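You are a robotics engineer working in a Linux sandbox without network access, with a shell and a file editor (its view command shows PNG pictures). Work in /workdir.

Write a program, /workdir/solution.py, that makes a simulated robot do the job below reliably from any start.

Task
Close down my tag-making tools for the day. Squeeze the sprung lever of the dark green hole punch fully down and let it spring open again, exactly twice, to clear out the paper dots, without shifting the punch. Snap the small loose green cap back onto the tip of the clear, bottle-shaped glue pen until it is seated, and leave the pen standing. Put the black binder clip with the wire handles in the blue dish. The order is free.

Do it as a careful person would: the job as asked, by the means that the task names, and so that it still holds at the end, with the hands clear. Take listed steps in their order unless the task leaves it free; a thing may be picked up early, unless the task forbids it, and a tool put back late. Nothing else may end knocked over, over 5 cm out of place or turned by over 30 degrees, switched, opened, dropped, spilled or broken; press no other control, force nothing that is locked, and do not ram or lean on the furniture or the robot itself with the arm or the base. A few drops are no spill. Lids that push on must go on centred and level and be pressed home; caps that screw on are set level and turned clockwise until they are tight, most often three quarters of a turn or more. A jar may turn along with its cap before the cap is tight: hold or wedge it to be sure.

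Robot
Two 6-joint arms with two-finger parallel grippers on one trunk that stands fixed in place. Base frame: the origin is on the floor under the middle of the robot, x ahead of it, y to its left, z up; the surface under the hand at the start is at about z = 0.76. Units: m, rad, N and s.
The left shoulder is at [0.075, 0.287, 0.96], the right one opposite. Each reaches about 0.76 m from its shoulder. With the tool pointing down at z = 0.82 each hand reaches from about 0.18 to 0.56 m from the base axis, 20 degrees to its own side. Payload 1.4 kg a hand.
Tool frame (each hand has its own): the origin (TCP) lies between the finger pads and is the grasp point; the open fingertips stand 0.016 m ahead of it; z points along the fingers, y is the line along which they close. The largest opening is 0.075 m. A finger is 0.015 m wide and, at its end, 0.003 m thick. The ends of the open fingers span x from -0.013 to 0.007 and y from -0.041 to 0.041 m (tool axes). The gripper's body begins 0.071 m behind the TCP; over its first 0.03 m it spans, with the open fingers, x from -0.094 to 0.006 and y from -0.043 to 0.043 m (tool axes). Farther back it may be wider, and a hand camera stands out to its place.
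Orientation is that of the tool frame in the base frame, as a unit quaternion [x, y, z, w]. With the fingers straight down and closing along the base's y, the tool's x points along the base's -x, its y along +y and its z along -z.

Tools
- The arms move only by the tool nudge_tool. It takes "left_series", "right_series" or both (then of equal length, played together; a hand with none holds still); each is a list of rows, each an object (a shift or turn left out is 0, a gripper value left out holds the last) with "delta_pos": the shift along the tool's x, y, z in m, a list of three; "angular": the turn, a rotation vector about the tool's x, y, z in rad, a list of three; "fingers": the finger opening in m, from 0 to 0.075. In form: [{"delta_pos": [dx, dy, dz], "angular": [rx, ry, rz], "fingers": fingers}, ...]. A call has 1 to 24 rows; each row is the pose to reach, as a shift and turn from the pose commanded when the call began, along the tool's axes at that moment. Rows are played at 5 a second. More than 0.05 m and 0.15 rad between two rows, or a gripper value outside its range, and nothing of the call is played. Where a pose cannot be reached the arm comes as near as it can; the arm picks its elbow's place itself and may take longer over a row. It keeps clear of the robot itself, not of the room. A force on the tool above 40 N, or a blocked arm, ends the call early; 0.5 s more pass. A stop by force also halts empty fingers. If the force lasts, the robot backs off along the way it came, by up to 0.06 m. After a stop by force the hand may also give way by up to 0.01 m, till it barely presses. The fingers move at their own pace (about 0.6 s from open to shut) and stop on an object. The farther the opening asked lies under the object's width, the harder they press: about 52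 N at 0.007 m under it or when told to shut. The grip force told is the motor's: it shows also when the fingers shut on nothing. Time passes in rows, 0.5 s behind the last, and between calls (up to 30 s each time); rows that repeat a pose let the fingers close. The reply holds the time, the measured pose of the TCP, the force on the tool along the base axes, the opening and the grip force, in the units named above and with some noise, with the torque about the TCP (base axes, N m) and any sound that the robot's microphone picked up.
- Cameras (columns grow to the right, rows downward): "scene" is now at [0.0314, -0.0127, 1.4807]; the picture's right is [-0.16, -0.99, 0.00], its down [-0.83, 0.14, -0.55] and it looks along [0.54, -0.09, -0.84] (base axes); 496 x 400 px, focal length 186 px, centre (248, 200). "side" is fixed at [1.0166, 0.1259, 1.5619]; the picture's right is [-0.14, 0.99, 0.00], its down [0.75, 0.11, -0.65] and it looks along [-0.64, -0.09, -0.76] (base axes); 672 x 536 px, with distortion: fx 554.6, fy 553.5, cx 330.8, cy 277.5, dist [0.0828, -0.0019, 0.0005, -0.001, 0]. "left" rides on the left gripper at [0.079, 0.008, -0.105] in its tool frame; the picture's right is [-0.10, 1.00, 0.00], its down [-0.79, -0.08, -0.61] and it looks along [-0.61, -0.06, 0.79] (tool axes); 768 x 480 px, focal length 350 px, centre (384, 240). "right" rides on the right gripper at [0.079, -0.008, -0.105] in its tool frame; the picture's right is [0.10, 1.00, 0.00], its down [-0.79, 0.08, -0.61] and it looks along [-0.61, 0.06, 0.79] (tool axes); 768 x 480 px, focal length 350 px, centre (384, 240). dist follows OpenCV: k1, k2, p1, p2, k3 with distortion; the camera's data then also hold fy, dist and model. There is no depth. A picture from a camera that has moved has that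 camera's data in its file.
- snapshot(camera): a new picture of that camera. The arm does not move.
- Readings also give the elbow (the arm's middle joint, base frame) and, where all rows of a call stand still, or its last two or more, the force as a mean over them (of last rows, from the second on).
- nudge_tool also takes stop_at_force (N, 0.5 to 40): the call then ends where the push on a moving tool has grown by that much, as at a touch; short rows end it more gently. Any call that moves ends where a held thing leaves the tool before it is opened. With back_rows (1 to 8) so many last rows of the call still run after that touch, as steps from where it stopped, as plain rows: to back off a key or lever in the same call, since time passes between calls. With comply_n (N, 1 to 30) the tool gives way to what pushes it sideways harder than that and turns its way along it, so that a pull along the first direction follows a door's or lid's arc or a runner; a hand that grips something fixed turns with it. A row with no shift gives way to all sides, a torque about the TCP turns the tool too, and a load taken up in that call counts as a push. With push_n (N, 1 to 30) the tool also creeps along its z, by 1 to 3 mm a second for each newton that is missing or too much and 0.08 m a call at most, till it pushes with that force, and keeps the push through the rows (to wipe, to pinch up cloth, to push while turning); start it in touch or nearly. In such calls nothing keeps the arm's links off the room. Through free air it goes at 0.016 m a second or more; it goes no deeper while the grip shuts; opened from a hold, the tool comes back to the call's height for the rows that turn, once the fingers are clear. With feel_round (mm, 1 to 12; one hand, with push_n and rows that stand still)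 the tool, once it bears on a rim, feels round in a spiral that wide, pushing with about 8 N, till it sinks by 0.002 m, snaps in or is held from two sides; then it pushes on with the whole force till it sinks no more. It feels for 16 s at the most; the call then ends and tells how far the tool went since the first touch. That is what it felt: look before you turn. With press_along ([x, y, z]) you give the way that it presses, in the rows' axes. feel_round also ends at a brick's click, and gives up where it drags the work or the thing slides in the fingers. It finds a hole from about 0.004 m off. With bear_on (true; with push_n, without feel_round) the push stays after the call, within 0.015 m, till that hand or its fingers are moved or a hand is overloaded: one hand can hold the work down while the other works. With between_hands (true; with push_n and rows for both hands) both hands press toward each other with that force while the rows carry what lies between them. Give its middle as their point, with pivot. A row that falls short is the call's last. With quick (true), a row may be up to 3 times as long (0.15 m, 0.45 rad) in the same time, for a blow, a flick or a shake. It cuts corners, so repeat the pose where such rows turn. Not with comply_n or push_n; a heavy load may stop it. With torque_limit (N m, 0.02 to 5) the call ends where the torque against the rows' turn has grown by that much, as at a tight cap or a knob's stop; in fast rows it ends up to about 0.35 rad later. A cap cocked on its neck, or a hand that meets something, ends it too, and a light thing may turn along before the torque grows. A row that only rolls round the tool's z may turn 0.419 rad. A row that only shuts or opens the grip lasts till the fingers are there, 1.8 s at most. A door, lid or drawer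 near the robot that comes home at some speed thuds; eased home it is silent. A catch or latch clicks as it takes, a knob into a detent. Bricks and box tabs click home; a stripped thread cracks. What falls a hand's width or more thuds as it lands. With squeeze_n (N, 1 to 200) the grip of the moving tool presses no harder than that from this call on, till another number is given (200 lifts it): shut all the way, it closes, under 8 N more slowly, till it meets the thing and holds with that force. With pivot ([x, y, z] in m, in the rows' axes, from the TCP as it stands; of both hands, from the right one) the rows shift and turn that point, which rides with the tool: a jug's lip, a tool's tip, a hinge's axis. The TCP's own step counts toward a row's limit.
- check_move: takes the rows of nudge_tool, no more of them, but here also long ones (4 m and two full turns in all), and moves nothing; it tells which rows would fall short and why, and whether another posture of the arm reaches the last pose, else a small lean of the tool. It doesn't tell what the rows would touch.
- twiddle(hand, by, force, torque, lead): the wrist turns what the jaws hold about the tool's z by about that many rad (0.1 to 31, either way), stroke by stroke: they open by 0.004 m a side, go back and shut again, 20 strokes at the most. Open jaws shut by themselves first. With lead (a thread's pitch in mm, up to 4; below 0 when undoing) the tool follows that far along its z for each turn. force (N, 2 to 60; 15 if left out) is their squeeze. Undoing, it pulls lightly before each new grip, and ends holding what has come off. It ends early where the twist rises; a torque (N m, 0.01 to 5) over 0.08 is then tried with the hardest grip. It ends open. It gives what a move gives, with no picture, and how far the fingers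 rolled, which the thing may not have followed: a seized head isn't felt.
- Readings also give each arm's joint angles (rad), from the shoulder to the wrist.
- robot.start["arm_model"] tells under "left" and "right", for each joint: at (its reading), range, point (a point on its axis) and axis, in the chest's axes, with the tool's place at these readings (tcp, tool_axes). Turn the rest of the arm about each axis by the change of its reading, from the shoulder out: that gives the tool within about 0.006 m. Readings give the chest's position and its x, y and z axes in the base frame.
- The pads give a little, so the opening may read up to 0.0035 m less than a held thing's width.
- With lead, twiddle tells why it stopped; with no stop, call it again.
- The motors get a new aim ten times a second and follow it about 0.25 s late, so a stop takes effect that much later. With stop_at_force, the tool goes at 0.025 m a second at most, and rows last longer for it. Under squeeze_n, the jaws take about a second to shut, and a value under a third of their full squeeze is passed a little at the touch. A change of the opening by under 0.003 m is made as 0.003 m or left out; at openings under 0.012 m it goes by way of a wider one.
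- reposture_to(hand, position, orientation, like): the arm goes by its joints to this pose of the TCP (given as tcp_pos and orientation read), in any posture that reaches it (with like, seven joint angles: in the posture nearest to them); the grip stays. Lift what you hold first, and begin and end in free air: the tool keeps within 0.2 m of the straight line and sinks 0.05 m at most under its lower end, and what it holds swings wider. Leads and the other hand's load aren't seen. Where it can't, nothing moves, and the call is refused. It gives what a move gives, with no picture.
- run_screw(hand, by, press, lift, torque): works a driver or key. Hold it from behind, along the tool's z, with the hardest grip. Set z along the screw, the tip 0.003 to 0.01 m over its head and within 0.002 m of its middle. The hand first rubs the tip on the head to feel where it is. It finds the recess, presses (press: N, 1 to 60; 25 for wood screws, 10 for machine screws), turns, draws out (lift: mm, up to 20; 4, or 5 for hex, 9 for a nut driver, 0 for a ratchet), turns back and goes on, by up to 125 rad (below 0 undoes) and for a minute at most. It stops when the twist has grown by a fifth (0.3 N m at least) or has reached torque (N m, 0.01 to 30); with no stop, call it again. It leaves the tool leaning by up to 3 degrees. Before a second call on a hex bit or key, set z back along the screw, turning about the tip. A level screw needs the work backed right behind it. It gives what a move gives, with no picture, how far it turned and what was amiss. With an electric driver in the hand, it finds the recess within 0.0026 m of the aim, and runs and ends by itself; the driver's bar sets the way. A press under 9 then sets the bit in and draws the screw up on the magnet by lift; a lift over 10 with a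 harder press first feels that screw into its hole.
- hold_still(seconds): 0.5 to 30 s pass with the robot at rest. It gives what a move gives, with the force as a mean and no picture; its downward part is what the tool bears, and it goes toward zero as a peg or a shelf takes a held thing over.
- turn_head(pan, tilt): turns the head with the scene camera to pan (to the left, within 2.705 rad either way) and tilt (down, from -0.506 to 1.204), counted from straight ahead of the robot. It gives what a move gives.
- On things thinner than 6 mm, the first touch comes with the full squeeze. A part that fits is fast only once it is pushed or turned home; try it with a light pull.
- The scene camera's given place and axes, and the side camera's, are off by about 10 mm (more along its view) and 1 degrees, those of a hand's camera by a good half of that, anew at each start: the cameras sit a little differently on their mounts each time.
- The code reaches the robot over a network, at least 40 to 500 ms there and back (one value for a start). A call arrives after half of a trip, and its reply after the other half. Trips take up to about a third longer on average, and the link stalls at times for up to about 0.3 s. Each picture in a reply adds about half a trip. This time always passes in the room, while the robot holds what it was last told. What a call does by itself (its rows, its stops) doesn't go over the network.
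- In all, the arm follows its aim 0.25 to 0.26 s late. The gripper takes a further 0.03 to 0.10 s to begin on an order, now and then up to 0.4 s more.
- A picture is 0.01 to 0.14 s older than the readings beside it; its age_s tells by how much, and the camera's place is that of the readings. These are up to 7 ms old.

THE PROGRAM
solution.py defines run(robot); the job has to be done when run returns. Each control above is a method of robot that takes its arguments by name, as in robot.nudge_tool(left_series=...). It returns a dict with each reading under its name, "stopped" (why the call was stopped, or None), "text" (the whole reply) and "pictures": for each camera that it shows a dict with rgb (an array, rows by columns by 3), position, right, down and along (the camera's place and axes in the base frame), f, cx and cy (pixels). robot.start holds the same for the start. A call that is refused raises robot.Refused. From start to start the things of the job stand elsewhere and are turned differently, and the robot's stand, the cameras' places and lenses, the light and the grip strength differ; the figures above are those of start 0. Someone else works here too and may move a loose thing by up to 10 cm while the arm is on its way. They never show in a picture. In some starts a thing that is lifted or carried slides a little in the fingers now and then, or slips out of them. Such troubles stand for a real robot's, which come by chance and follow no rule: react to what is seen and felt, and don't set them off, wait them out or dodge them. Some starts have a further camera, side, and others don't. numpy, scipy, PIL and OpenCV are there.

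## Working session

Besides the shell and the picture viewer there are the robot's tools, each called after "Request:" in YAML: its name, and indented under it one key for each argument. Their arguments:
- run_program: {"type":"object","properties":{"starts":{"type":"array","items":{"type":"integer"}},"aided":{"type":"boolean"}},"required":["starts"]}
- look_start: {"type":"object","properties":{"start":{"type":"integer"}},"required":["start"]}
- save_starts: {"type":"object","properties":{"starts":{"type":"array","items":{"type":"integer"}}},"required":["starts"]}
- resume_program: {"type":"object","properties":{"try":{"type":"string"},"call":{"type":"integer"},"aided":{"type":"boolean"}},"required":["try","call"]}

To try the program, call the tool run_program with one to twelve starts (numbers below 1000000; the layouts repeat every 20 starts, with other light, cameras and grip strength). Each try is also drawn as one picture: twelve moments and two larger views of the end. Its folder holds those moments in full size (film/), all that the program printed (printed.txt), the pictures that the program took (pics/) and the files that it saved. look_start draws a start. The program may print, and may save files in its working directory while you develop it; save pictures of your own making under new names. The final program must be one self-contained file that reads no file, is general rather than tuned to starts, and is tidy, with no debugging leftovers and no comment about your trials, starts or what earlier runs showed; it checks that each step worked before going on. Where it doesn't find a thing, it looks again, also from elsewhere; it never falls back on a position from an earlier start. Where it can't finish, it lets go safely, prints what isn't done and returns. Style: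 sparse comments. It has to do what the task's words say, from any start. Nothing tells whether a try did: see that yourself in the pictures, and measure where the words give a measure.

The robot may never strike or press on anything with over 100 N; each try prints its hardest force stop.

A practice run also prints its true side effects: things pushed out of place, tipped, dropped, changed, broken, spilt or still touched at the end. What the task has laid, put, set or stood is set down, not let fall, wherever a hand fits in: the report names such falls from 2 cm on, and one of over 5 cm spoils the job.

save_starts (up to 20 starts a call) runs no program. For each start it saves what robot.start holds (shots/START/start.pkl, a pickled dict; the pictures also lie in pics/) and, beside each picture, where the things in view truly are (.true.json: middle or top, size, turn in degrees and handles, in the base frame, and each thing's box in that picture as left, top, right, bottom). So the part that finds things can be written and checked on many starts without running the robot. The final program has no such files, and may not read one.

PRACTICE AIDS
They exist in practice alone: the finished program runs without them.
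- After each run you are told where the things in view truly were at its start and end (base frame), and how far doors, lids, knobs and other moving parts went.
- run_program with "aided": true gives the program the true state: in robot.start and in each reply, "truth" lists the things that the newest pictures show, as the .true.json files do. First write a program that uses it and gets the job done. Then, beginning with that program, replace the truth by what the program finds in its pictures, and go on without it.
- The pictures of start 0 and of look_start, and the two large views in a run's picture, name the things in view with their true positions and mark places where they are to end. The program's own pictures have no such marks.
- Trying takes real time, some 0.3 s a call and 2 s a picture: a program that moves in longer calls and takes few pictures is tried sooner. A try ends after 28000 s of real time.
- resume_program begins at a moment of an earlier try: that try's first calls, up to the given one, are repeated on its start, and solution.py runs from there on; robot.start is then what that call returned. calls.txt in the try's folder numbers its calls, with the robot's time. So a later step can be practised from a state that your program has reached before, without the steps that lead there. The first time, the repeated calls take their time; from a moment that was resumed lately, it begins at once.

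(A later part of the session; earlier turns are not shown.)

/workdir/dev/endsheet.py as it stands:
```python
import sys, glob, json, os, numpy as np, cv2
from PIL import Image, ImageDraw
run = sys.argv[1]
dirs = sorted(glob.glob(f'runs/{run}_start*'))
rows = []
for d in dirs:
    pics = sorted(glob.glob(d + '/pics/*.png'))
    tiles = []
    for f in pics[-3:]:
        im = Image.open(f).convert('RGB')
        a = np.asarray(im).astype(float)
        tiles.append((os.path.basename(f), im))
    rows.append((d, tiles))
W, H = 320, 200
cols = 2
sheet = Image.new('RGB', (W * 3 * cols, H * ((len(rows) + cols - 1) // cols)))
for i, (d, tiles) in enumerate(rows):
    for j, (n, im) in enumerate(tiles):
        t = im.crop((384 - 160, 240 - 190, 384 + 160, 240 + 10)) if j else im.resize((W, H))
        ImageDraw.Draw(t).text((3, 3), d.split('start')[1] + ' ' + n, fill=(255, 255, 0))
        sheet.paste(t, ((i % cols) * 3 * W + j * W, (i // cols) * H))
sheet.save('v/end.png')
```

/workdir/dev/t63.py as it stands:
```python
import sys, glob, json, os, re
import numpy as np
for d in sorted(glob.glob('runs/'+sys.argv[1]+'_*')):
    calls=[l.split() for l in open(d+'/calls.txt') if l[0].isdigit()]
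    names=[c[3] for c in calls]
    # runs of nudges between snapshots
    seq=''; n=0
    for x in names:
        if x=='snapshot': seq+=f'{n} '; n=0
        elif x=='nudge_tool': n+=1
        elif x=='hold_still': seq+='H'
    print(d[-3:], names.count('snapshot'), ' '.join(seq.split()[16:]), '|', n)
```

Request:
run_program:
  starts: [7450,7451,7452,7453,7454,7455,7456,7457,7458,7459]

```text
start 7450: the program ran to its end; ended at 352 s after 234 calls; force stops 0; side effects: none; picture: runs/061_start7450/film.png
truly, at the start (base frame, m): punch lever middle [0.333, -0.191, 0.81], turned to -0.0 degrees (shut 0.0, open 22.0); glue pen middle [0.525, 0.03, 0.817], turned -136.0 degrees; binder clip middle [0.573, 0.057, 0.768], turned 51.0 degrees; blue sorting dish middle [0.595, 0.177, 0.776], turned -57.0 degrees; one-hole punch middle [0.322, -0.18, 0.78], turned -135.0 degrees; cap of the glue pen middle [0.481, -0.014, 0.769], turned -135.0 degrees; stapler arm middle [0.461, -0.359, 0.774], turned to -0.0 degrees (shut 0.0, open 7.0); staple magazine middle [0.444, -0.373, 0.774], turned to -0.0 degrees (shut 0.0, open 4.0); rose-gold stapler middle [0.437, -0.382, 0.774], turned -32.0 degrees; brown kraft card middle [0.475, -0.388, 0.76], turned -101.0 degrees; cream hang card with a checked header middle [0.582, -0.235, 0.762], turned -130.0 degrees; aged tan card middle [0.547, -0.356, 0.761], turned -180.0 degrees; plain white card middle [0.608, -0.244, 0.76], turned -142.0 degrees; strip of white gauze middle [0.223, -0.477, 0.761], its own corners [[0.257, -0.412, 0.761], [0.16, -0.521, 0.76], [0.187, -0.544, 0.76], [0.283, -0.434, 0.762]], 96% lying open; strip of tape backing middle [0.555, -0.381, 0.762], its own corners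 [[0.557, -0.366, 0.763], [0.546, -0.392, 0.762], [0.552, -0.396, 0.762], [0.564, -0.368, 0.763]], 100% lying open; blue side tab of the game carton middle [0.662, -0.139, 0.772], turned to -0.0 degrees (shut -5.0, open 150.0)
truly, at the end (base frame, m): punch lever middle [0.333, -0.191, 0.81], turned to -0.0 degrees (shut 0.0, open 22.0); glue pen middle [0.509, -0.001, 0.817], turned -135.0 degrees; binder clip middle [0.589, 0.18, 0.772], turned 77.0 degrees; blue sorting dish middle [0.595, 0.177, 0.776], turned -57.0 degrees; strip of white gauze middle [0.223, -0.477, 0.761], its own corners [[0.257, -0.412, 0.761], [0.16, -0.521, 0.76], [0.187, -0.544, 0.76], [0.283, -0.434, 0.762]], 96% lying open; rose-gold stapler middle [0.437, -0.382, 0.774], turned -32.0 degrees; art brush middle [0.35, -0.612, 0.765], turned -45.0 degrees; staple magazine middle [0.444, -0.373, 0.774], turned to -0.0 degrees (shut 0.0, open 4.0); pale yellow card middle [0.456, -0.495, 0.76], turned -141.0 degrees; stapler arm middle [0.461, -0.359, 0.774], turned to -0.0 degrees (shut 0.0, open 7.0); brown kraft card middle [0.475, -0.388, 0.76], turned -101.0 degrees; cut-out tea card middle [0.488, -0.555, 0.764], turned -149.0 degrees; open white scrap box middle [0.513, -0.565, 0.782], turned -139.0 degrees; narrow dust flap of the white box middle [0.553, -0.515, 0.81], turned to -0.0 degrees (shut 155.0, open 0.0); piece of inked corrugated board middle [0.55, -0.486, 0.762], turned -135.0 degrees; strip of peeled liner middle [0.546, -0.496, 0.764], turned -152.0 degrees
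truly, parts that move: punch lever turns from 0 (shut) to 22 (open) degrees: -0 at the start, -0 to 22 on the way, -0 at the end; stapler arm turns from 0 (shut) to 7 (open) degrees: -0 at the start, -0 to -0 on the way, -0 at the end; staple magazine turns from 0 (shut) to 4 (open) degrees: -0 at the start, -0 to -0 on the way, -0 at the end; blue side tab of the game carton turns from -5 (shut) to 150 (open) degrees: -0 at the start, -0 to -0 on the way, -0 at the end; narrow dust flap of the white box turns from 155 (shut) to 0 (open) degrees: -0 at the start, -0 to -0 on the way, -0 at the end; barcode flap of the game carton turns from -5 (shut) to 150 (open) degrees: -0 at the start, -0 to -0 on the way, -0 at the end

start 7451: the program ran to its end; ended at 250 s after 190 calls; force stops 0; side effects: none; picture: runs/061_start7451/film.png
truly, at the start (base frame, m): punch lever middle [0.333, -0.191, 0.81], turned to -0.0 degrees (shut 0.0, open 22.0); glue pen middle [0.484, -0.078, 0.817], turned -177.0 degrees; binder clip middle [0.452, 0.066, 0.768], turned -134.0 degrees; blue sorting dish middle [0.532, 0.134, 0.776], turned 154.0 degrees; strip of white gauze middle [0.223, -0.477, 0.761], its own corners [[0.257, -0.412, 0.761], [0.16, -0.521, 0.76], [0.187, -0.544, 0.76], [0.283, -0.434, 0.762]], 96% lying open; art brush middle [0.35, -0.612, 0.765], turned -45.0 degrees; rose-gold stapler middle [0.437, -0.382, 0.774], turned -32.0 degrees; pale yellow card middle [0.456, -0.495, 0.76], turned -141.0 degrees; staple magazine middle [0.444, -0.373, 0.774], turned to -0.0 degrees (shut 0.0, open 4.0); stapler arm middle [0.461, -0.359, 0.774], turned to -0.0 degrees (shut 0.0, open 7.0); brown kraft card middle [0.475, -0.388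, 0.76], turned -101.0 degrees; cut-out tea card middle [0.488, -0.555, 0.764], turned -149.0 degrees; cap of the glue pen middle [0.481, -0.014, 0.769], turned -135.0 degrees; open white scrap box middle [0.513, -0.565, 0.782], turned -139.0 degrees; narrow dust flap of the white box middle [0.553, -0.515, 0.81], turned to -0.0 degrees (shut 155.0, open 0.0); piece of inked corrugated board middle [0.55, -0.486, 0.762], turned -135.0 degrees
truly, at the end (base frame, m): punch lever middle [0.333, -0.191, 0.81], turned to -0.0 degrees (shut 0.0, open 22.0); glue pen middle [0.486, -0.081, 0.817], turned -176.0 degrees; binder clip middle [0.538, 0.131, 0.772], turned -109.0 degrees; blue sorting dish middle [0.532, 0.134, 0.776], turned 154.0 degrees; strip of white gauze middle [0.223, -0.477, 0.761], its own corners [[0.257, -0.412, 0.761], [0.16, -0.521, 0.76], [0.187, -0.544, 0.76], [0.283, -0.434, 0.762]], 96% lying open; art brush middle [0.35, -0.612, 0.765], turned -45.0 degrees; rose-gold stapler middle [0.437, -0.382, 0.774], turned -32.0 degrees; pale yellow card middle [0.456, -0.495, 0.76], turned -141.0 degrees; staple magazine middle [0.444, -0.373, 0.774], turned to -0.0 degrees (shut 0.0, open 4.0); stapler arm middle [0.461, -0.359, 0.774], turned to -0.0 degrees (shut 0.0, open 7.0); cut-out tea card middle [0.488, -0.555, 0.764], turned -149.0 degrees; brown kraft card middle [0.475, -0.388, 0.76], turned -101.0 degrees; open white scrap box middle [0.513, -0.565, 0.782], turned -139.0 degrees; narrow dust flap of the white box middle [0.553, -0.515, 0.81], turned to -0.0 degrees (shut 155.0, open 0.0); cut-out ticket card middle [0.525, -0.595, 0.764], turned -123.0 degrees; piece of inked corrugated board middle [0.55, -0.486, 0.762], turned -135.0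 degrees
truly, parts that move: punch lever turns from 0 (shut) to 22 (open) degrees: -0 at the start, -0 to 22 on the way, -0 at the end; staple magazine turns from 0 (shut) to 4 (open) degrees: -0 at the start, -0 to -0 on the way, -0 at the end; stapler arm turns from 0 (shut) to 7 (open) degrees: -0 at the start, -0 to -0 on the way, -0 at the end; narrow dust flap of the white box turns from 155 (shut) to 0 (open) degrees: -0 at the start, -0 to -0 on the way, -0 at the end; barcode flap of the game carton turns from -5 (shut) to 150 (open) degrees: -0 at the start, -0 to -0 on the way, -0 at the end; blue side tab of the game carton turns from -5 (shut) to 150 (open) degrees: -0 at the start, -0 to -0 on the way, -0 at the end

start 7452: the program ran to its end; ended at 323 s after 217 calls; force stops 0; side effects: none; picture: runs/061_start7452/film.png
truly, at the start (base frame, m): punch lever middle [0.262, -0.191, 0.81], turned to -0.0 degrees (shut 0.0, open 22.0); glue pen middle [0.347, -0.17, 0.817], turned 0.0 degrees; binder clip middle [0.546, 0.045, 0.768], turned -134.0 degrees; blue sorting dish middle [0.537, 0.198, 0.776], turned -37.0 degrees; one-hole punch middle [0.251, -0.18, 0.78], turned -135.0 degrees; cap of the glue pen middle [0.41, -0.014, 0.769], turned -135.0 degrees; stapler arm middle [0.39, -0.359, 0.774], turned to -0.0 degrees (shut 0.0, open 7.0); staple magazine middle [0.373, -0.373, 0.774], turned to -0.0 degrees (shut 0.0, open 4.0); rose-gold stapler middle [0.366, -0.382, 0.774], turned -32.0 degrees; cream hang card with a checked header middle [0.511, -0.235, 0.762], turned -130.0 degrees; brown kraft card middle [0.404, -0.388, 0.76], turned -101.0 degrees; aged tan card middle [0.477, -0.356, 0.761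], turned -180.0 degrees; plain white card middle [0.538, -0.244, 0.76], turned -142.0 degrees; strip of tape backing middle [0.485, -0.381, 0.762], its own corners [[0.486, -0.366, 0.763], [0.475, -0.392, 0.762], [0.482, -0.396, 0.762], [0.493, -0.368, 0.763]], 100% lying open; blue side tab of the game carton middle [0.591, -0.14, 0.772], turned to -0.0 degrees (shut -5.0, open 150.0); windmill postage stamp middle [0.587, -0.266, 0.762], turned -131.0 degrees
truly, at the end (base frame, m): punch lever middle [0.262, -0.191, 0.81], turned to -0.0 degrees (shut 0.0, open 22.0); glue pen middle [0.347, -0.17, 0.817], turned -1.0 degrees; binder clip middle [0.542, 0.196, 0.772], turned -103.0 degrees; blue sorting dish middle [0.537, 0.198, 0.776], turned -37.0 degrees; rose-gold stapler middle [0.366, -0.382, 0.774], turned -32.0 degrees; pale yellow card middle [0.385, -0.495, 0.76], turned -141.0 degrees; art brush middle [0.279, -0.612, 0.765], turned -45.0 degrees; staple magazine middle [0.373, -0.373, 0.774], turned to -0.0 degrees (shut 0.0, open 4.0); stapler arm middle [0.39, -0.359, 0.774], turned to -0.0 degrees (shut 0.0, open 7.0); cut-out tea card middle [0.417, -0.555, 0.764], turned -149.0 degrees; brown kraft card middle [0.404, -0.388, 0.76], turned -101.0 degrees; narrow dust flap of the white box middle [0.482, -0.515, 0.81], turned to -0.0 degrees (shut 155.0, open 0.0); open white scrap box middle [0.442, -0.565, 0.782], turned -139.0 degrees; piece of inked corrugated board middle [0.479, -0.486, 0.762], turned -135.0 degrees; strip of peeled liner middle [0.475, -0.497, 0.764], turned -152.0 degrees; cut-out ticket card middle [0.454, -0.595, 0.764], turned -123.0 degrees
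truly, parts that move: punch lever turns from 0 (shut) to 22 (open) degrees: -0 at the start, -0 to 22 on the way, -0 at the end; stapler arm turns from 0 (shut) to 7 (open) degrees: -0 at the start, -0 to -0 on the way, -0 at the end; staple magazine turns from 0 (shut) to 4 (open) degrees: -0 at the start, -0 to -0 on the way, -0 at the end; blue side tab of the game carton turns from -5 (shut) to 150 (open) degrees: -0 at the start, -0 to -0 on the way, -0 at the end; narrow dust flap of the white box turns from 155 (shut) to 0 (open) degrees: -0 at the start, -0 to -0 on the way, -0 at the end; barcode flap of the game carton turns from -5 (shut) to 150 (open) degrees: -0 at the start, -0 to -0 on the way, -0 at the end

start 7453: the program ran to its end; ended at 262 s after 181 calls; force stops 0; side effects: none; picture: runs/061_start7453/film.png
truly, at the start (base frame, m): punch lever middle [0.297, -0.226, 0.81], turned to -0.0 degrees (shut 0.0, open 22.0); glue pen middle [0.385, -0.194, 0.817], turned 170.0 degrees; binder clip middle [0.503, 0.148, 0.768], turned -91.0 degrees; blue sorting dish middle [0.643, 0.127, 0.776], turned 49.0 degrees; one-hole punch middle [0.286, -0.216, 0.78], turned -135.0 degrees; stapler arm middle [0.426, -0.394, 0.774], turned to -0.0 degrees (shut 0.0, open 7.0); staple magazine middle [0.408, -0.408, 0.774], turned to -0.0 degrees (shut 0.0, open 4.0); cap of the glue pen middle [0.445, -0.049, 0.769], turned -135.0 degrees; rose-gold stapler middle [0.402, -0.417, 0.774], turned -32.0 degrees; cream hang card with a checked header middle [0.547, -0.27, 0.762], turned -130.0 degrees; brown kraft card middle [0.439, -0.424, 0.76], turned -101.0 degrees; aged tan card middle [0.512, -0.391, 0.761], turned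 -180.0 degrees; plain white card middle [0.573, -0.279, 0.76], turned -142.0 degrees; strip of tape backing middle [0.52, -0.416, 0.762], its own corners [[0.522, -0.402, 0.763], [0.51, -0.427, 0.762], [0.517, -0.432, 0.762], [0.528, -0.404, 0.763]], 100% lying open; blue side tab of the game carton middle [0.626, -0.175, 0.772], turned to -0.0 degrees (shut -5.0, open 150.0); thin torn strip middle [0.561, -0.418, 0.76], its own corners [[0.565, -0.395, 0.76], [0.546, -0.438, 0.76], [0.549, -0.44, 0.76], [0.565, -0.42, 0.76]], 100% lying open
truly, at the end (base frame, m): punch lever middle [0.297, -0.226, 0.81], turned to -0.0 degrees (shut 0.0, open 22.0); glue pen middle [0.386, -0.195, 0.817], turned 171.0 degrees; binder clip middle [0.645, 0.124, 0.772], turned -107.0 degrees; blue sorting dish middle [0.643, 0.127, 0.776], turned 49.0 degrees; strip of white gauze middle [0.187, -0.513, 0.761], its own corners [[0.221, -0.447, 0.761], [0.124, -0.556, 0.76], [0.152, -0.579, 0.76], [0.248, -0.469, 0.762]], 96% lying open; rose-gold stapler middle [0.402, -0.417, 0.774], turned -32.0 degrees; staple magazine middle [0.408, -0.408, 0.774], turned to -0.0 degrees (shut 0.0, open 4.0); pale yellow card middle [0.421, -0.531, 0.76], turned -141.0 degrees; stapler arm middle [0.426, -0.394, 0.774], turned to -0.0 degrees (shut 0.0, open 7.0); art brush middle [0.315, -0.647, 0.765], turned -45.0 degrees; brown kraft card middle [0.439, -0.424, 0.76], turned -101.0 degrees; cut-out tea card middle [0.452, -0.59, 0.764], turned -149.0 degrees; narrow dust flap of the white box middle [0.518, -0.551, 0.81], turned to -0.0 degrees (shut 155.0, open 0.0); open white scrap box middle [0.477, -0.601, 0.782], turned -139.0 degrees; cap of the glue pen middle [0.386, -0.195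, 0.87], turned -145.0 degrees; piece of inked corrugated board middle [0.515, -0.522, 0.762], turned -135.0 degrees
truly, parts that move: punch lever turns from 0 (shut) to 22 (open) degrees: -0 at the start, -0 to 22 on the way, -0 at the end; stapler arm turns from 0 (shut) to 7 (open) degrees: -0 at the start, -0 to -0 on the way, -0 at the end; staple magazine turns from 0 (shut) to 4 (open) degrees: -0 at the start, -0 to -0 on the way, -0 at the end; blue side tab of the game carton turns from -5 (shut) to 150 (open) degrees: -0 at the start, -0 to -0 on the way, -0 at the end; narrow dust flap of the white box turns from 155 (shut) to 0 (open) degrees: -0 at the start, -0 to -0 on the way, -0 at the end; barcode flap of the game carton turns from -5 (shut) to 150 (open) degrees: -0 at the start, -0 to -0 on the way, -0 at the end

start 7454: the program ran to its end; ended at 292 s after 186 calls; force stops 0; side effects: none; picture: runs/061_start7454/film.png
truly, at the start (base frame, m): punch lever middle [0.333, -0.12, 0.81], turned to -0.0 degrees (shut 0.0, open 22.0); glue pen middle [0.557, 0.014, 0.817], turned -157.0 degrees; binder clip middle [0.409, 0.108, 0.768], turned -82.0 degrees; blue sorting dish middle [0.566, 0.215, 0.776], turned -118.0 degrees; one-hole punch middle [0.322, -0.11, 0.78], turned -135.0 degrees; cap of the glue pen middle [0.481, 0.057, 0.769], turned -135.0 degrees; staple magazine middle [0.444, -0.302, 0.774], turned to -0.0 degrees (shut 0.0, open 4.0); stapler arm middle [0.461, -0.288, 0.774], turned to -0.0 degrees (shut 0.0, open 7.0); rose-gold stapler middle [0.437, -0.311, 0.774], turned -32.0 degrees; brown kraft card middle [0.475, -0.318, 0.76], turned -101.0 degrees; cream hang card with a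 checked header middle [0.582, -0.164, 0.762], turned -130.0 degrees; aged tan card middle [0.547, -0.285, 0.761], turned -180.0 degrees; plain white card middle [0.608, -0.173, 0.76], turned -142.0 degrees
truly, at the end (base frame, m): punch lever middle [0.333, -0.12, 0.81], turned to -0.0 degrees (shut 0.0, open 22.0); glue pen middle [0.558, 0.013, 0.817], turned -156.0 degrees; binder clip middle [0.572, 0.213, 0.772], turned -99.0 degrees; blue sorting dish middle [0.566, 0.215, 0.776], turned -118.0 degrees; art brush middle [0.35, -0.541, 0.765], turned -45.0 degrees; pale yellow card middle [0.456, -0.424, 0.76], turned -141.0 degrees; rose-gold stapler middle [0.437, -0.311, 0.774], turned -32.0 degrees; cut-out tea card middle [0.488, -0.484, 0.764], turned -149.0 degrees; open white scrap box middle [0.512, -0.495, 0.782], turned -139.0 degrees; staple magazine middle [0.444, -0.302, 0.774], turned to -0.0 degrees (shut 0.0, open 4.0); narrow dust flap of the white box middle [0.553, -0.445, 0.81], turned to -0.0 degrees (shut 155.0, open 0.0); stapler arm middle [0.461, -0.288, 0.774], turned to -0.0 degrees (shut 0.0, open 7.0); cut-out ticket card middle [0.525, -0.524, 0.764], turned -123.0 degrees; brown kraft card middle [0.475, -0.318, 0.76], turned -101.0 degrees; strip of peeled liner middle [0.545, -0.426, 0.764], turned -152.0 degrees; piece of inked corrugated board middle [0.55, -0.416, 0.762], turned -135.0 degrees
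truly, parts that move: punch lever turns from 0 (shut) to 22 (open) degrees: -0 at the start, -0 to 22 on the way, -0 at the end; staple magazine turns from 0 (shut) to 4 (open) degrees: -0 at the start, -0 to -0 on the way, -0 at the end; stapler arm turns from 0 (shut) to 7 (open) degrees: -0 at the start, -0 to -0 on the way, -0 at the end; narrow dust flap of the white box turns from 155 (shut) to 0 (open) degrees: -0 at the start, -0 to -0 on the way, -0 at the end; blue side tab of the game carton turns from -5 (shut) to 150 (open) degrees: -0 at the start, -0 to -0 on the way, -0 at the end; barcode flap of the game carton turns from -5 (shut) to 150 (open) degrees: -0 at the start, -0 to -0 on the way, -0 at the end

start 7455: the program ran to its end; ended at 254 s after 175 calls; force stops 0; side effects: none; picture: runs/061_start7455/film.png
truly, at the start (base frame, m): punch lever middle [0.57, -0.15, 0.81], turned to -0.0 degrees (shut 0.0, open 22.0); glue pen middle [0.42, -0.022, 0.817], turned 6.0 degrees; binder clip middle [0.451, 0.147, 0.768], turned 57.0 degrees; blue sorting dish middle [0.623, 0.196, 0.776], turned -10.0 degrees; cap of the glue pen middle [0.55, 0.08, 0.769], turned -90.0 degrees; one-hole punch middle [0.555, -0.15, 0.78], turned -90.0 degrees
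truly, at the end (base frame, m): punch lever middle [0.572, -0.15, 0.81], turned to -0.0 degrees (shut 0.0, open 22.0); glue pen middle [0.42, -0.022, 0.817], turned 5.0 degrees; binder clip middle [0.616, 0.196, 0.772], turned 80.0 degrees; blue sorting dish middle [0.623, 0.196, 0.776], turned -10.0 degrees
truly, parts that move: punch lever turns from 0 (shut) to 22 (open) degrees: -0 at the start, -0 to 22 on the way, -0 at the end; blue side tab of the game carton turns from -5 (shut) to 150 (open) degrees: -0 at the start, -0 to -0 on the way, -0 at the end; barcode flap of the game carton turns from -5 (shut) to 150 (open) degrees: -0 at the start, -0 to -0 on the way, -0 at the end; stapler arm turns from 0 (shut) to 7 (open) degrees: -0 at the start, -0 to -0 on the way, -0 at the end; staple magazine turns from 0 (shut) to 4 (open) degrees: -0 at the start, -0 to -0 on the way, -0 at the end

start 7456: the program ran to its end; ended at 248 s after 174 calls; force stops 0; side effects: none; picture: runs/061_start7456/film.png
truly, at the start (base frame, m): punch lever middle [0.297, -0.156, 0.81], turned to -0.0 degrees (shut 0.0, open 22.0); glue pen middle [0.324, -0.02, 0.817], turned 79.0 degrees; binder clip middle [0.575, 0.052, 0.768], turned 49.0 degrees; blue sorting dish middle [0.489, 0.164, 0.776], turned -102.0 degrees; one-hole punch middle [0.286, -0.145, 0.78], turned -135.0 degrees; cap of the glue pen middle [0.445, 0.021, 0.769], turned -135.0 degrees; stapler arm middle [0.426, -0.324, 0.774], turned to -0.0 degrees (shut 0.0, open 7.0); staple magazine middle [0.408, -0.337, 0.774], turned to -0.0 degrees (shut 0.0, open 4.0); rose-gold stapler middle [0.402, -0.347, 0.774], turned -32.0 degrees; brown kraft card middle [0.439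, -0.353, 0.76], turned -101.0 degrees; cream hang card with a checked header middle [0.547, -0.199, 0.762], turned -130.0 degrees; aged tan card middle [0.512, -0.32, 0.761], turned -180.0 degrees; plain white card middle [0.573, -0.209, 0.76], turned -142.0 degrees; strip of tape backing middle [0.52, -0.346, 0.762], its own corners [[0.522, -0.331, 0.763], [0.51, -0.357, 0.762], [0.517, -0.361, 0.762], [0.528, -0.333, 0.763]], 100% lying open; blue side tab of the game carton middle [0.626, -0.104, 0.772], turned to -0.0 degrees (shut -5.0, open 150.0); thin torn strip middle [0.561, -0.347, 0.76], its own corners [[0.565, -0.325, 0.76], [0.546, -0.367, 0.76], [0.549, -0.369, 0.76], [0.565, -0.349, 0.76]], 100% lying open
truly, at the end (base frame, m): punch lever middle [0.298, -0.155, 0.81], turned to -0.0 degrees (shut 0.0, open 22.0); glue pen middle [0.325, -0.02, 0.817], turned 76.0 degrees; binder clip middle [0.482, 0.164, 0.772], turned 72.0 degrees; blue sorting dish middle [0.489, 0.164, 0.776], turned -102.0 degrees; art brush middle [0.315, -0.576, 0.765], turned -45.0 degrees; pale yellow card middle [0.421, -0.46, 0.76], turned -141.0 degrees; rose-gold stapler middle [0.402, -0.347, 0.774], turned -32.0 degrees; cut-out tea card middle [0.452, -0.519, 0.764], turned -149.0 degrees; staple magazine middle [0.408, -0.337, 0.774], turned to -0.0 degrees (shut 0.0, open 4.0); open white scrap box middle [0.477, -0.53, 0.782], turned -139.0 degrees; stapler arm middle [0.426, -0.324, 0.774], turned to -0.0 degrees (shut 0.0, open 7.0); narrow dust flap of the white box middle [0.518, -0.48, 0.81], turned to -0.0 degrees (shut 155.0, open 0.0); brown kraft card middle [0.439, -0.353, 0.76], turned -101.0 degrees; cut-out ticket card middle [0.49, -0.56,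 0.764], turned -123.0 degrees; strip of peeled liner middle [0.51, -0.461, 0.764], turned -152.0 degrees; piece of inked corrugated board middle [0.515, -0.451, 0.762], turned -135.0 degrees
truly, parts that move: punch lever turns from 0 (shut) to 22 (open) degrees: -0 at the start, -0 to 22 on the way, -0 at the end; stapler arm turns from 0 (shut) to 7 (open) degrees: -0 at the start, -0 to -0 on the way, -0 at the end; staple magazine turns from 0 (shut) to 4 (open) degrees: -0 at the start, -0 to -0 on the way, -0 at the end; blue side tab of the game carton turns from -5 (shut) to 150 (open) degrees: -0 at the start, -0 to -0 on the way, -0 at the end; narrow dust flap of the white box turns from 155 (shut) to 0 (open) degrees: -0 at the start, -0 to -0 on the way, -0 at the end; barcode flap of the game carton turns from -5 (shut) to 150 (open) degrees: -0 at the start, -0 to -0 on the way, -0 at the end

start 7457: the program ran to its end; ended at 296 s after 188 calls; force stops 0; side effects: none; picture: runs/061_start7457/film.png
truly, at the start (base frame, m): punch lever middle [0.297, -0.085, 0.81], turned to -0.0 degrees (shut 0.0, open 22.0); glue pen middle [0.365, 0.066, 0.817], turned -98.0 degrees; binder clip middle [0.644, 0.193, 0.768], turned 85.0 degrees; blue sorting dish middle [0.545, 0.284, 0.776], turned -149.0 degrees; one-hole punch middle [0.286, -0.074, 0.78], turned -135.0 degrees; cap of the glue pen middle [0.445, 0.092, 0.769], turned -135.0 degrees; staple magazine middle [0.408, -0.267, 0.774], turned to -0.0 degrees (shut 0.0, open 4.0); stapler arm middle [0.426, -0.253, 0.774], turned to -0.0 degrees (shut 0.0, open 7.0); rose-gold stapler middle [0.402, -0.276, 0.774], turned -32.0 degrees; brown kraft card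 middle [0.439, -0.282, 0.76], turned -101.0 degrees; cream hang card with a checked header middle [0.547, -0.129, 0.762], turned -130.0 degrees; aged tan card middle [0.512, -0.25, 0.761], turned -180.0 degrees; plain white card middle [0.573, -0.138, 0.76], turned -142.0 degrees; strip of tape backing middle [0.52, -0.275, 0.762], its own corners [[0.522, -0.26, 0.763], [0.51, -0.286, 0.762], [0.517, -0.29, 0.762], [0.528, -0.262, 0.763]], 100% lying open; pale yellow card middle [0.421, -0.389, 0.76], turned -141.0 degrees; blue side tab of the game carton middle [0.626, -0.034, 0.772], turned to -0.0 degrees (shut -5.0, open 150.0)
truly, at the end (base frame, m): punch lever middle [0.298, -0.084, 0.81], turned to -0.0 degrees (shut 0.0, open 22.0); glue pen middle [0.365, 0.066, 0.817], turned -96.0 degrees; binder clip middle [0.537, 0.282, 0.774], turned 87.0 degrees; blue sorting dish middle [0.545, 0.284, 0.776], turned -149.0 degrees; art brush middle [0.315, -0.506, 0.765], turned -45.0 degrees; pale yellow card middle [0.421, -0.389, 0.76], turned -141.0 degrees; cut-out tea card middle [0.452, -0.449, 0.764], turned -149.0 degrees; open white scrap box middle [0.477, -0.459, 0.782], turned -139.0 degrees; rose-gold stapler middle [0.402, -0.276, 0.774], turned -32.0 degrees; cut-out ticket card middle [0.49, -0.489, 0.764], turned -123.0 degrees; narrow dust flap of the white box middle [0.518, -0.409, 0.81], turned to -0.0 degrees (shut 155.0, open 0.0); staple magazine middle [0.408, -0.267, 0.774], turned to -0.0 degrees (shut 0.0, open 4.0); cap of the craft glue middle [0.574, -0.433, 0.884], turned 177.0 degrees; strip of peeled liner middle [0.51, -0.39, 0.764], turned -152.0 degrees; piece of inked corrugated board middle [0.515, -0.38, 0.762], turned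 -135.0 degrees; brown kraft card middle [0.439, -0.282, 0.76], turned -101.0 degrees
truly, parts that move: punch lever turns from 0 (shut) to 22 (open) degrees: -0 at the start, -0 to 22 on the way, -0 at the end; staple magazine turns from 0 (shut) to 4 (open) degrees: -0 at the start, -0 to -0 on the way, -0 at the end; stapler arm turns from 0 (shut) to 7 (open) degrees: -0 at the start, -0 to -0 on the way, -0 at the end; blue side tab of the game carton turns from -5 (shut) to 150 (open) degrees: -0 at the start, -0 to -0 on the way, -0 at the end; narrow dust flap of the white box turns from 155 (shut) to 0 (open) degrees: -0 at the start, -0 to -0 on the way, -0 at the end; barcode flap of the game carton turns from -5 (shut) to 150 (open) degrees: -0 at the start, -0 to -0 on the way, -0 at the end

start 7458: the program ran to its end; ended at 272 s after 208 calls; force stops 0; side effects: none; picture: runs/061_start7458/film.png
truly, at the start (base frame, m): punch lever middle [0.297, -0.085, 0.81], turned to -0.0 degrees (shut 0.0, open 22.0); glue pen middle [0.455, 0.021, 0.817], turned -166.0 degrees; binder clip middle [0.39, 0.163, 0.768], turned -33.0 degrees; blue sorting dish middle [0.666, 0.378, 0.776], turned -180.0 degrees; art brush middle [0.315, -0.506, 0.765], turned -45.0 degrees; pale yellow card middle [0.421, -0.389, 0.76], turned -141.0 degrees; rose-gold stapler middle [0.402, -0.276, 0.774], turned -32.0 degrees; cut-out tea card middle [0.452, -0.449, 0.764], turned -149.0 degrees; staple magazine middle [0.408, -0.267, 0.774], turned to -0.0 degrees (shut 0.0, open 4.0); open white scrap box middle [0.477, -0.459, 0.782], turned -139.0 degrees; narrow dust flap of the white box middle [0.518, -0.409, 0.81], turned to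 -0.0 degrees (shut 155.0, open 0.0); cap of the glue pen middle [0.445, 0.092, 0.769], turned -135.0 degrees; stapler arm middle [0.426, -0.253, 0.774], turned to -0.0 degrees (shut 0.0, open 7.0); brown kraft card middle [0.439, -0.282, 0.76], turned -101.0 degrees; cap of the craft glue middle [0.574, -0.433, 0.884], turned 177.0 degrees; cut-out ticket card middle [0.49, -0.489, 0.764], turned -123.0 degrees
truly, at the end (base frame, m): punch lever middle [0.298, -0.085, 0.81], turned to -0.0 degrees (shut 0.0, open 22.0); glue pen middle [0.455, 0.02, 0.817], turned -165.0 degrees; binder clip middle [0.67, 0.376, 0.772], turned -82.0 degrees; blue sorting dish middle [0.666, 0.378, 0.776], turned -180.0 degrees; art brush middle [0.315, -0.506, 0.765], turned -45.0 degrees; pale yellow card middle [0.421, -0.389, 0.76], turned -141.0 degrees; cut-out tea card middle [0.452, -0.449, 0.764], turned -149.0 degrees; open white scrap box middle [0.477, -0.459, 0.782], turned -139.0 degrees; rose-gold stapler middle [0.402, -0.276, 0.774], turned -32.0 degrees; cut-out ticket card middle [0.49, -0.489, 0.764], turned -123.0 degrees; narrow dust flap of the white box middle [0.518, -0.409, 0.81], turned to -0.0 degrees (shut 155.0, open 0.0); cap of the craft glue middle [0.574, -0.433, 0.884], turned 177.0 degrees; staple magazine middle [0.408, -0.267, 0.774], turned to -0.0 degrees (shut 0.0, open 4.0); strip of peeled liner middle [0.51, -0.39, 0.764], turned -152.0 degrees; piece of inked corrugated board middle [0.515, -0.38, 0.762], turned -135.0 degrees; brown kraft card middle [0.439, -0.282, 0.76], turned -101.0 degrees
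truly, parts that move: punch lever turns from 0 (shut) to 22 (open) degrees: -0 at the start, -0 to 22 on the way, -0 at the end; staple magazine turns from 0 (shut) to 4 (open) degrees: -0 at the start, -0 to -0 on the way, -0 at the end; narrow dust flap of the white box turns from 155 (shut) to 0 (open) degrees: -0 at the start, -0 to -0 on the way, -0 at the end; stapler arm turns from 0 (shut) to 7 (open) degrees: -0 at the start, -0 to -0 on the way, -0 at the end; blue side tab of the game carton turns from -5 (shut) to 150 (open) degrees: -0 at the start, -0 to -0 on the way, -0 at the end; barcode flap of the game carton turns from -5 (shut) to 150 (open) degrees: -0 at the start, -0 to -0 on the way, -0 at the end

start 7459: the program ran to its end; ended at 435 s after 307 calls; force stops 0; side effects: none; picture: runs/061_start7459/film.png
truly, at the start (base frame, m): punch lever middle [0.333, -0.191, 0.81], turned to -0.0 degrees (shut 0.0, open 22.0); glue pen middle [0.462, -0.143, 0.817], turned 3.0 degrees; binder clip middle [0.526, 0.082, 0.768], turned 74.0 degrees; blue sorting dish middle [0.614, 0.159, 0.776], turned 48.0 degrees; one-hole punch middle [0.322, -0.18, 0.78], turned -135.0 degrees; cap of the glue pen middle [0.481, -0.014, 0.769], turned -135.0 degrees; staple magazine middle [0.444, -0.373, 0.774], turned to -0.0 degrees (shut 0.0, open 4.0); stapler arm middle [0.461, -0.359, 0.774], turned to -0.0 degrees (shut 0.0, open 7.0); rose-gold stapler middle [0.437, -0.382, 0.774], turned -32.0 degrees; brown kraft card middle [0.475, -0.388, 0.76], turned -101.0 degrees; cream hang card with a checked header middle [0.582, -0.235, 0.762], turned -130.0 degrees; aged tan card middle [0.547, -0.356, 0.761], turned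 -180.0 degrees; plain white card middle [0.608, -0.244, 0.76], turned -142.0 degrees; strip of tape backing middle [0.555, -0.381, 0.762], its own corners [[0.557, -0.366, 0.763], [0.546, -0.392, 0.762], [0.552, -0.396, 0.762], [0.564, -0.368, 0.763]], 100% lying open; pale yellow card middle [0.456, -0.495, 0.76], turned -141.0 degrees; blue side tab of the game carton middle [0.662, -0.139, 0.772], turned to -0.0 degrees (shut -5.0, open 150.0)
truly, at the end (base frame, m): punch lever middle [0.333, -0.191, 0.81], turned to -0.0 degrees (shut 0.0, open 22.0); glue pen middle [0.464, -0.143, 0.817], turned 3.0 degrees; binder clip middle [0.607, 0.16, 0.772], turned 76.0 degrees; blue sorting dish middle [0.614, 0.159, 0.776], turned 48.0 degrees; strip of white gauze middle [0.223, -0.477, 0.761], its own corners [[0.257, -0.412, 0.761], [0.16, -0.521, 0.76], [0.187, -0.544, 0.76], [0.283, -0.434, 0.762]], 96% lying open; art brush middle [0.35, -0.612, 0.765], turned -45.0 degrees; rose-gold stapler middle [0.437, -0.382, 0.774], turned -32.0 degrees; staple magazine middle [0.444, -0.373, 0.774], turned to -0.0 degrees (shut 0.0, open 4.0); pale yellow card middle [0.456, -0.495, 0.76], turned -141.0 degrees; stapler arm middle [0.461, -0.359, 0.774], turned to -0.0 degrees (shut 0.0, open 7.0); brown kraft card middle [0.475, -0.388, 0.76], turned -101.0 degrees; cut-out tea card middle [0.488, -0.555, 0.764], turned -149.0 degrees; open white scrap box middle [0.513, -0.565, 0.782], turned -139.0 degrees; narrow dust flap of the white box middle [0.553, -0.515, 0.81], turned to -0.0 degrees (shut 155.0, open 0.0); piece of inked corrugated board middle [0.55, -0.486, 0.762], turned -135.0 degrees; strip of peeled liner middle [0.546, -0.496, 0.764], turned -152.0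 degrees
truly, parts that move: punch lever turns from 0 (shut) to 22 (open) degrees: -0 at the start, -0 to 22 on the way, -0 at the end; staple magazine turns from 0 (shut) to 4 (open) degrees: -0 at the start, -0 to -0 on the way, -0 at the end; stapler arm turns from 0 (shut) to 7 (open) degrees: -0 at the start, -0 to -0 on the way, -0 at the end; blue side tab of the game carton turns from -5 (shut) to 150 (open) degrees: -0 at the start, -0 to -0 on the way, -0 at the end; narrow dust flap of the white box turns from 155 (shut) to 0 (open) degrees: -0 at the start, -0 to -0 on the way, -0 at the end; barcode flap of the game carton turns from -5 (shut) to 150 (open) degrees: -0 at the start, -0 to -0 on the way, -0 at the end
```

```bash
cd /workdir && cmp solution.py final_d.py && python3 dev/lint.py; python3 dev/endsheet.py 061; python3 dev/t63.py 061; ls -d tries/061* runs/061* 2>/dev/null | head; ls
```

```text
undefined set()
450 44 1 1 3 1 1 4 8 2 25 1 3 1 22 1 1 2 1 3 1 10 2 5 3 1 23 21 2 2 | 1
451 40 2 1 3 1 1 6 7 2 2 28 2 1 3 1 6 2 5 2 2 1 20 20 2 2 | 1
452 47 2 2 1 1 5 1 1 7 8 22 1 3 1 9 2 4 2 2 3 1 1 3 2 1 1 4 1 20 24 4 1 | 1
453 36 2 3 1 1 3 8 20 2 3 1 10 2 5 2 2 1 21 23 2 2 | 1
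454 39 2 1 3 1 1 4 6 1 2 26 1 1 3 1 8 2 4 3 1 20 20 3 1 | 1
455 38 2 1 3 1 1 6 8 24 2 1 3 1 8 2 4 2 2 1 17 17 3 2 | 1
456 37 2 1 3 1 1 4 6 23 1 3 1 8 2 4 2 2 1 22 21 3 1 | 1
457 38 2 1 3 1 1 5 5 3 28 2 3 1 9 2 4 2 2 1 22 21 2 2 | 1
458 43 2 3 1 2 1 1 1 3 1 1 3 6 2 22 1 3 1 10 2 5 2 2 1 28 20 3 1 | 1
459 63 2 1 3 1 1 4 5 26 1 1 5 6 11 1 1 12 1 1 2 1 3 1 1 3 5 5 23 2 1 3 1 2 1 1 1 3 1 7 2 5 2 2 1 21 20 2 2 | 1
runs/061_start7450
runs/061_start7451
runs/061_start7452
runs/061_start7453
runs/061_start7454
runs/061_start7455
runs/061_start7456
runs/061_start7457
runs/061_start7458
runs/061_start7459
__pycache__
build.sh
crop.py
dev
final_a.py
final_b.py
final_c.py
final_d.py
mont.py
pics
runs
sheet.py
shots
show.py
solution.py
src
src_v0
src_v1
src_v2
src_v3
src_v4
src_v5
src_v6
src_v7
src_v8
src_v8b
src_v9
start0
sumry.py
tools_list.py
v
```

View /workdir/v/end.png

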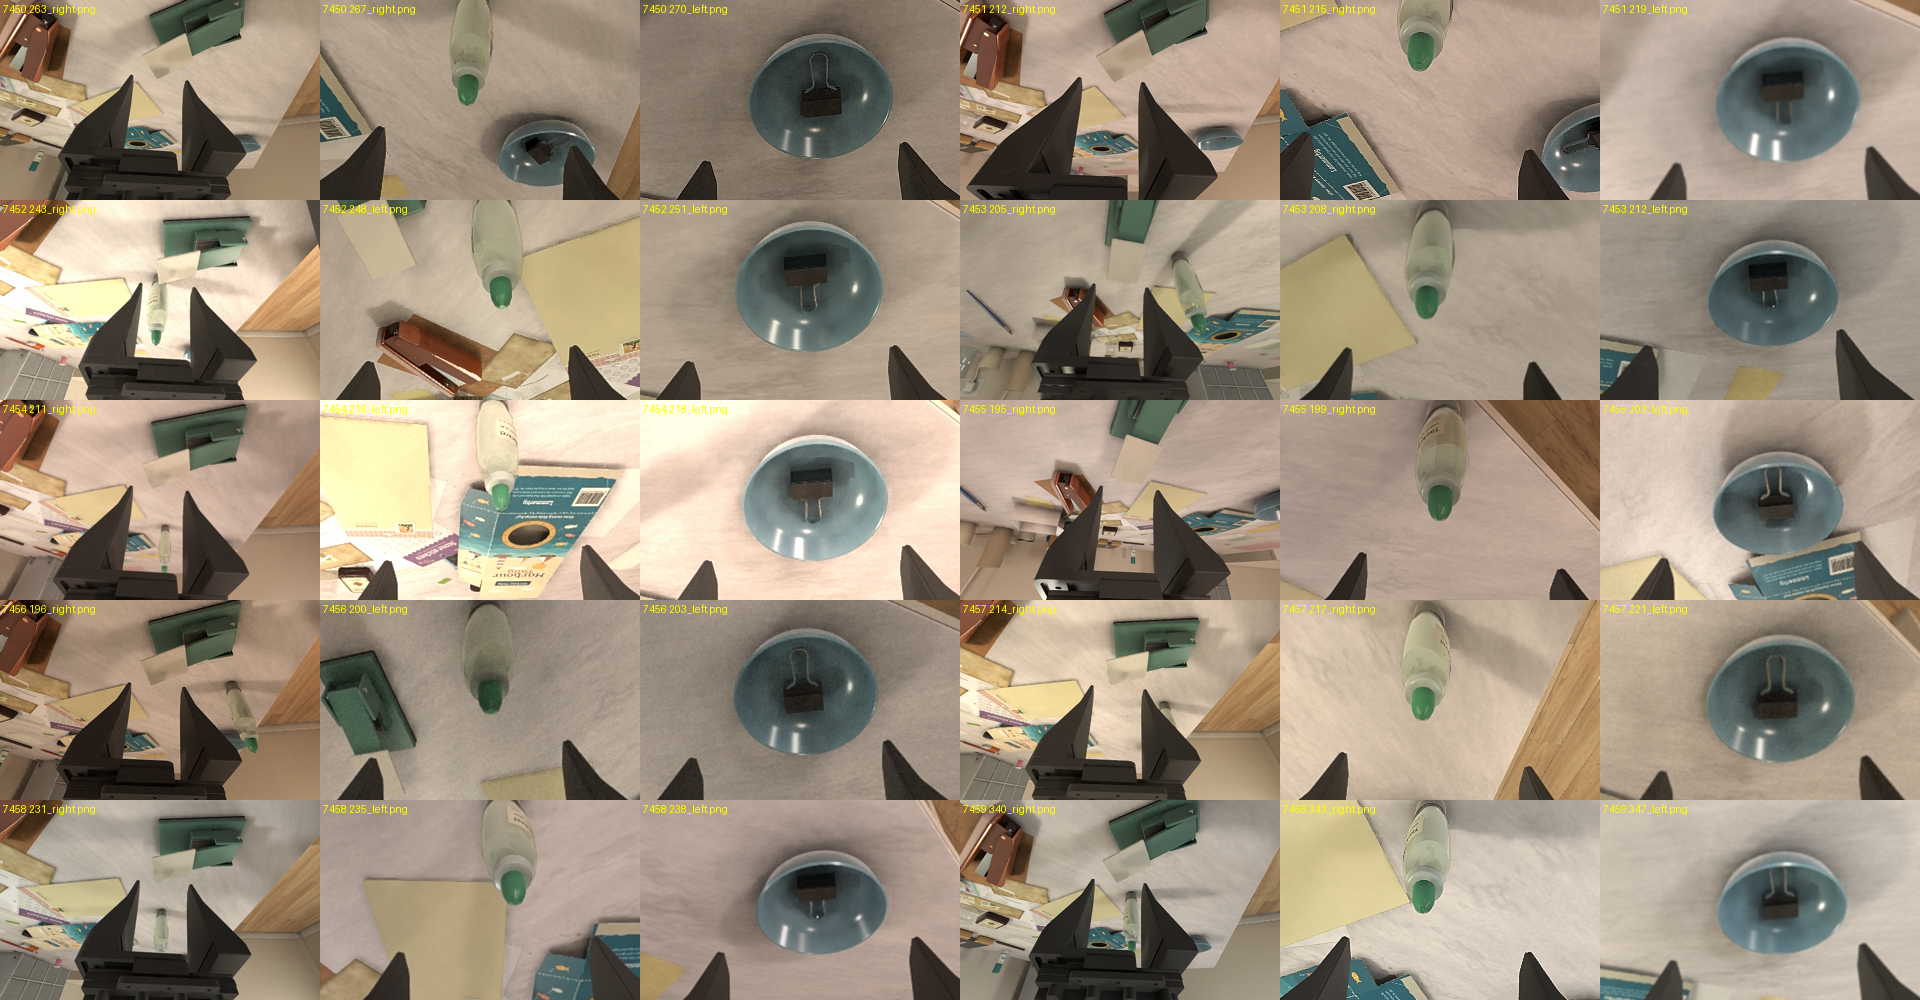

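```bash
cd /workdir && cat dev/endsheet.py; cat dev/picsheet.py; ls runs/061_start7459 runs/061_start7459/pics | head -100; cat runs/061_start7459/printed.txt
```

```text
import sys, glob, json, os, numpy as np, cv2
from PIL import Image, ImageDraw
run = sys.argv[1]
dirs = sorted(glob.glob(f'runs/{run}_start*'))
rows = []
for d in dirs:
    pics = sorted(glob.glob(d + '/pics/*.png'))
    tiles = []
    for f in pics[-3:]:
        im = Image.open(f).convert('RGB')
        a = np.asarray(im).astype(float)
        tiles.append((os.path.basename(f), im))
    rows.append((d, tiles))
W, H = 320, 200
cols = 2
sheet = Image.new('RGB', (W * 3 * cols, H * ((len(rows) + cols - 1) // cols)))
for i, (d, tiles) in enumerate(rows):
    for j, (n, im) in enumerate(tiles):
        t = im.crop((384 - 160, 240 - 190, 384 + 160, 240 + 10)) if j else im.resize((W, H))
        ImageDraw.Draw(t).text((3, 3), d.split('start')[1] + ' ' + n, fill=(255, 255, 0))
        sheet.paste(t, ((i % cols) * 3 * W + j * W, (i // cols) * H))
sheet.save('v/end.png')
import sys, glob, os
from PIL import Image, ImageDraw
d, a, b = sys.argv[1], int(sys.argv[2]), int(sys.argv[3])
pics = sorted(glob.glob(f'runs/{d}/pics/*.png'))[a:b]
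W, H, cols = 480, 300, 4
sheet = Image.new('RGB', (W * cols, H * ((len(pics) + cols - 1) // cols)))
for i, f in enumerate(pics):
    t = Image.open(f).convert('RGB').resize((W, H))
    ImageDraw.Draw(t).text((3, 3), os.path.basename(f), fill=(255, 255, 0))
    sheet.paste(t, ((i % cols) * W, (i // cols) * H))
sheet.save('v/a.png')
runs/061_start7459:
calls.txt
film
film.png
pics
printed.txt
solution.py

runs/061_start7459/pics:
000_left.json
000_left.png
000_right.json
000_right.png
000_scene.json
000_scene.png
000_side.json
000_side.png
004_left.json
004_left.png
006_left.json
006_left.png
008_left.json
008_left.png
011_left.json
011_left.png
013_left.json
013_left.png
016_left.json
016_left.png
018_left.json
018_left.png
020_left.json
020_left.png
025_right.json
025_right.png
027_right.json
027_right.png
030_right.json
030_right.png
032_right.json
032_right.png
035_right.json
035_right.png
037_right.json
037_right.png
040_right.json
040_right.png
042_right.json
042_right.png
049_right.json
049_right.png
052_right.json
052_right.png
056_right.json
056_right.png
059_right.json
059_right.png
061_right.json
061_right.png
067_right.json
067_right.png
076_right.json
076_right.png
108_right.json
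108_right.png
111_right.json
111_right.png
113_right.json
113_right.png
121_right.json
121_right.png
129_right.json
129_right.png
143_right.json
143_right.png
145_right.json
145_right.png
147_right.json
147_right.png
162_right.json
162_right.png
164_right.json
164_right.png
167_right.json
167_right.png
174_right.json
174_right.png
176_right.json
176_right.png
180_right.json
180_right.png
183_right.json
183_right.png
185_right.json
185_right.png
189_right.json
189_right.png
197_right.json
197_right.png
203_right.json
```

```bash
cd /workdir && ls runs/061_start7459/pics/*.png | wc -l; python3 dev/picsheet.py 061_start7459 24 48; for s in 0 1 2 3 4 5 6 7 8 9; do echo -n "745$s clicks: "; grep -ci "click\|snap" runs/061_start745$s/calls.txt; done; head -5 runs/061_start7459/calls.txt
```

```text
67
7450 clicks: 44
7451 clicks: 40
7452 clicks: 47
7453 clicks: 36
7454 clicks: 39
7455 clicks: 38
7456 clicks: 37
7457 clicks: 38
7458 clicks: 43
7459 clicks: 63
1 3.5 s nudge_tool
2 6.1 s nudge_tool
3 6.2 s snapshot
4 8.3 s nudge_tool
5 8.5 s snapshot
```

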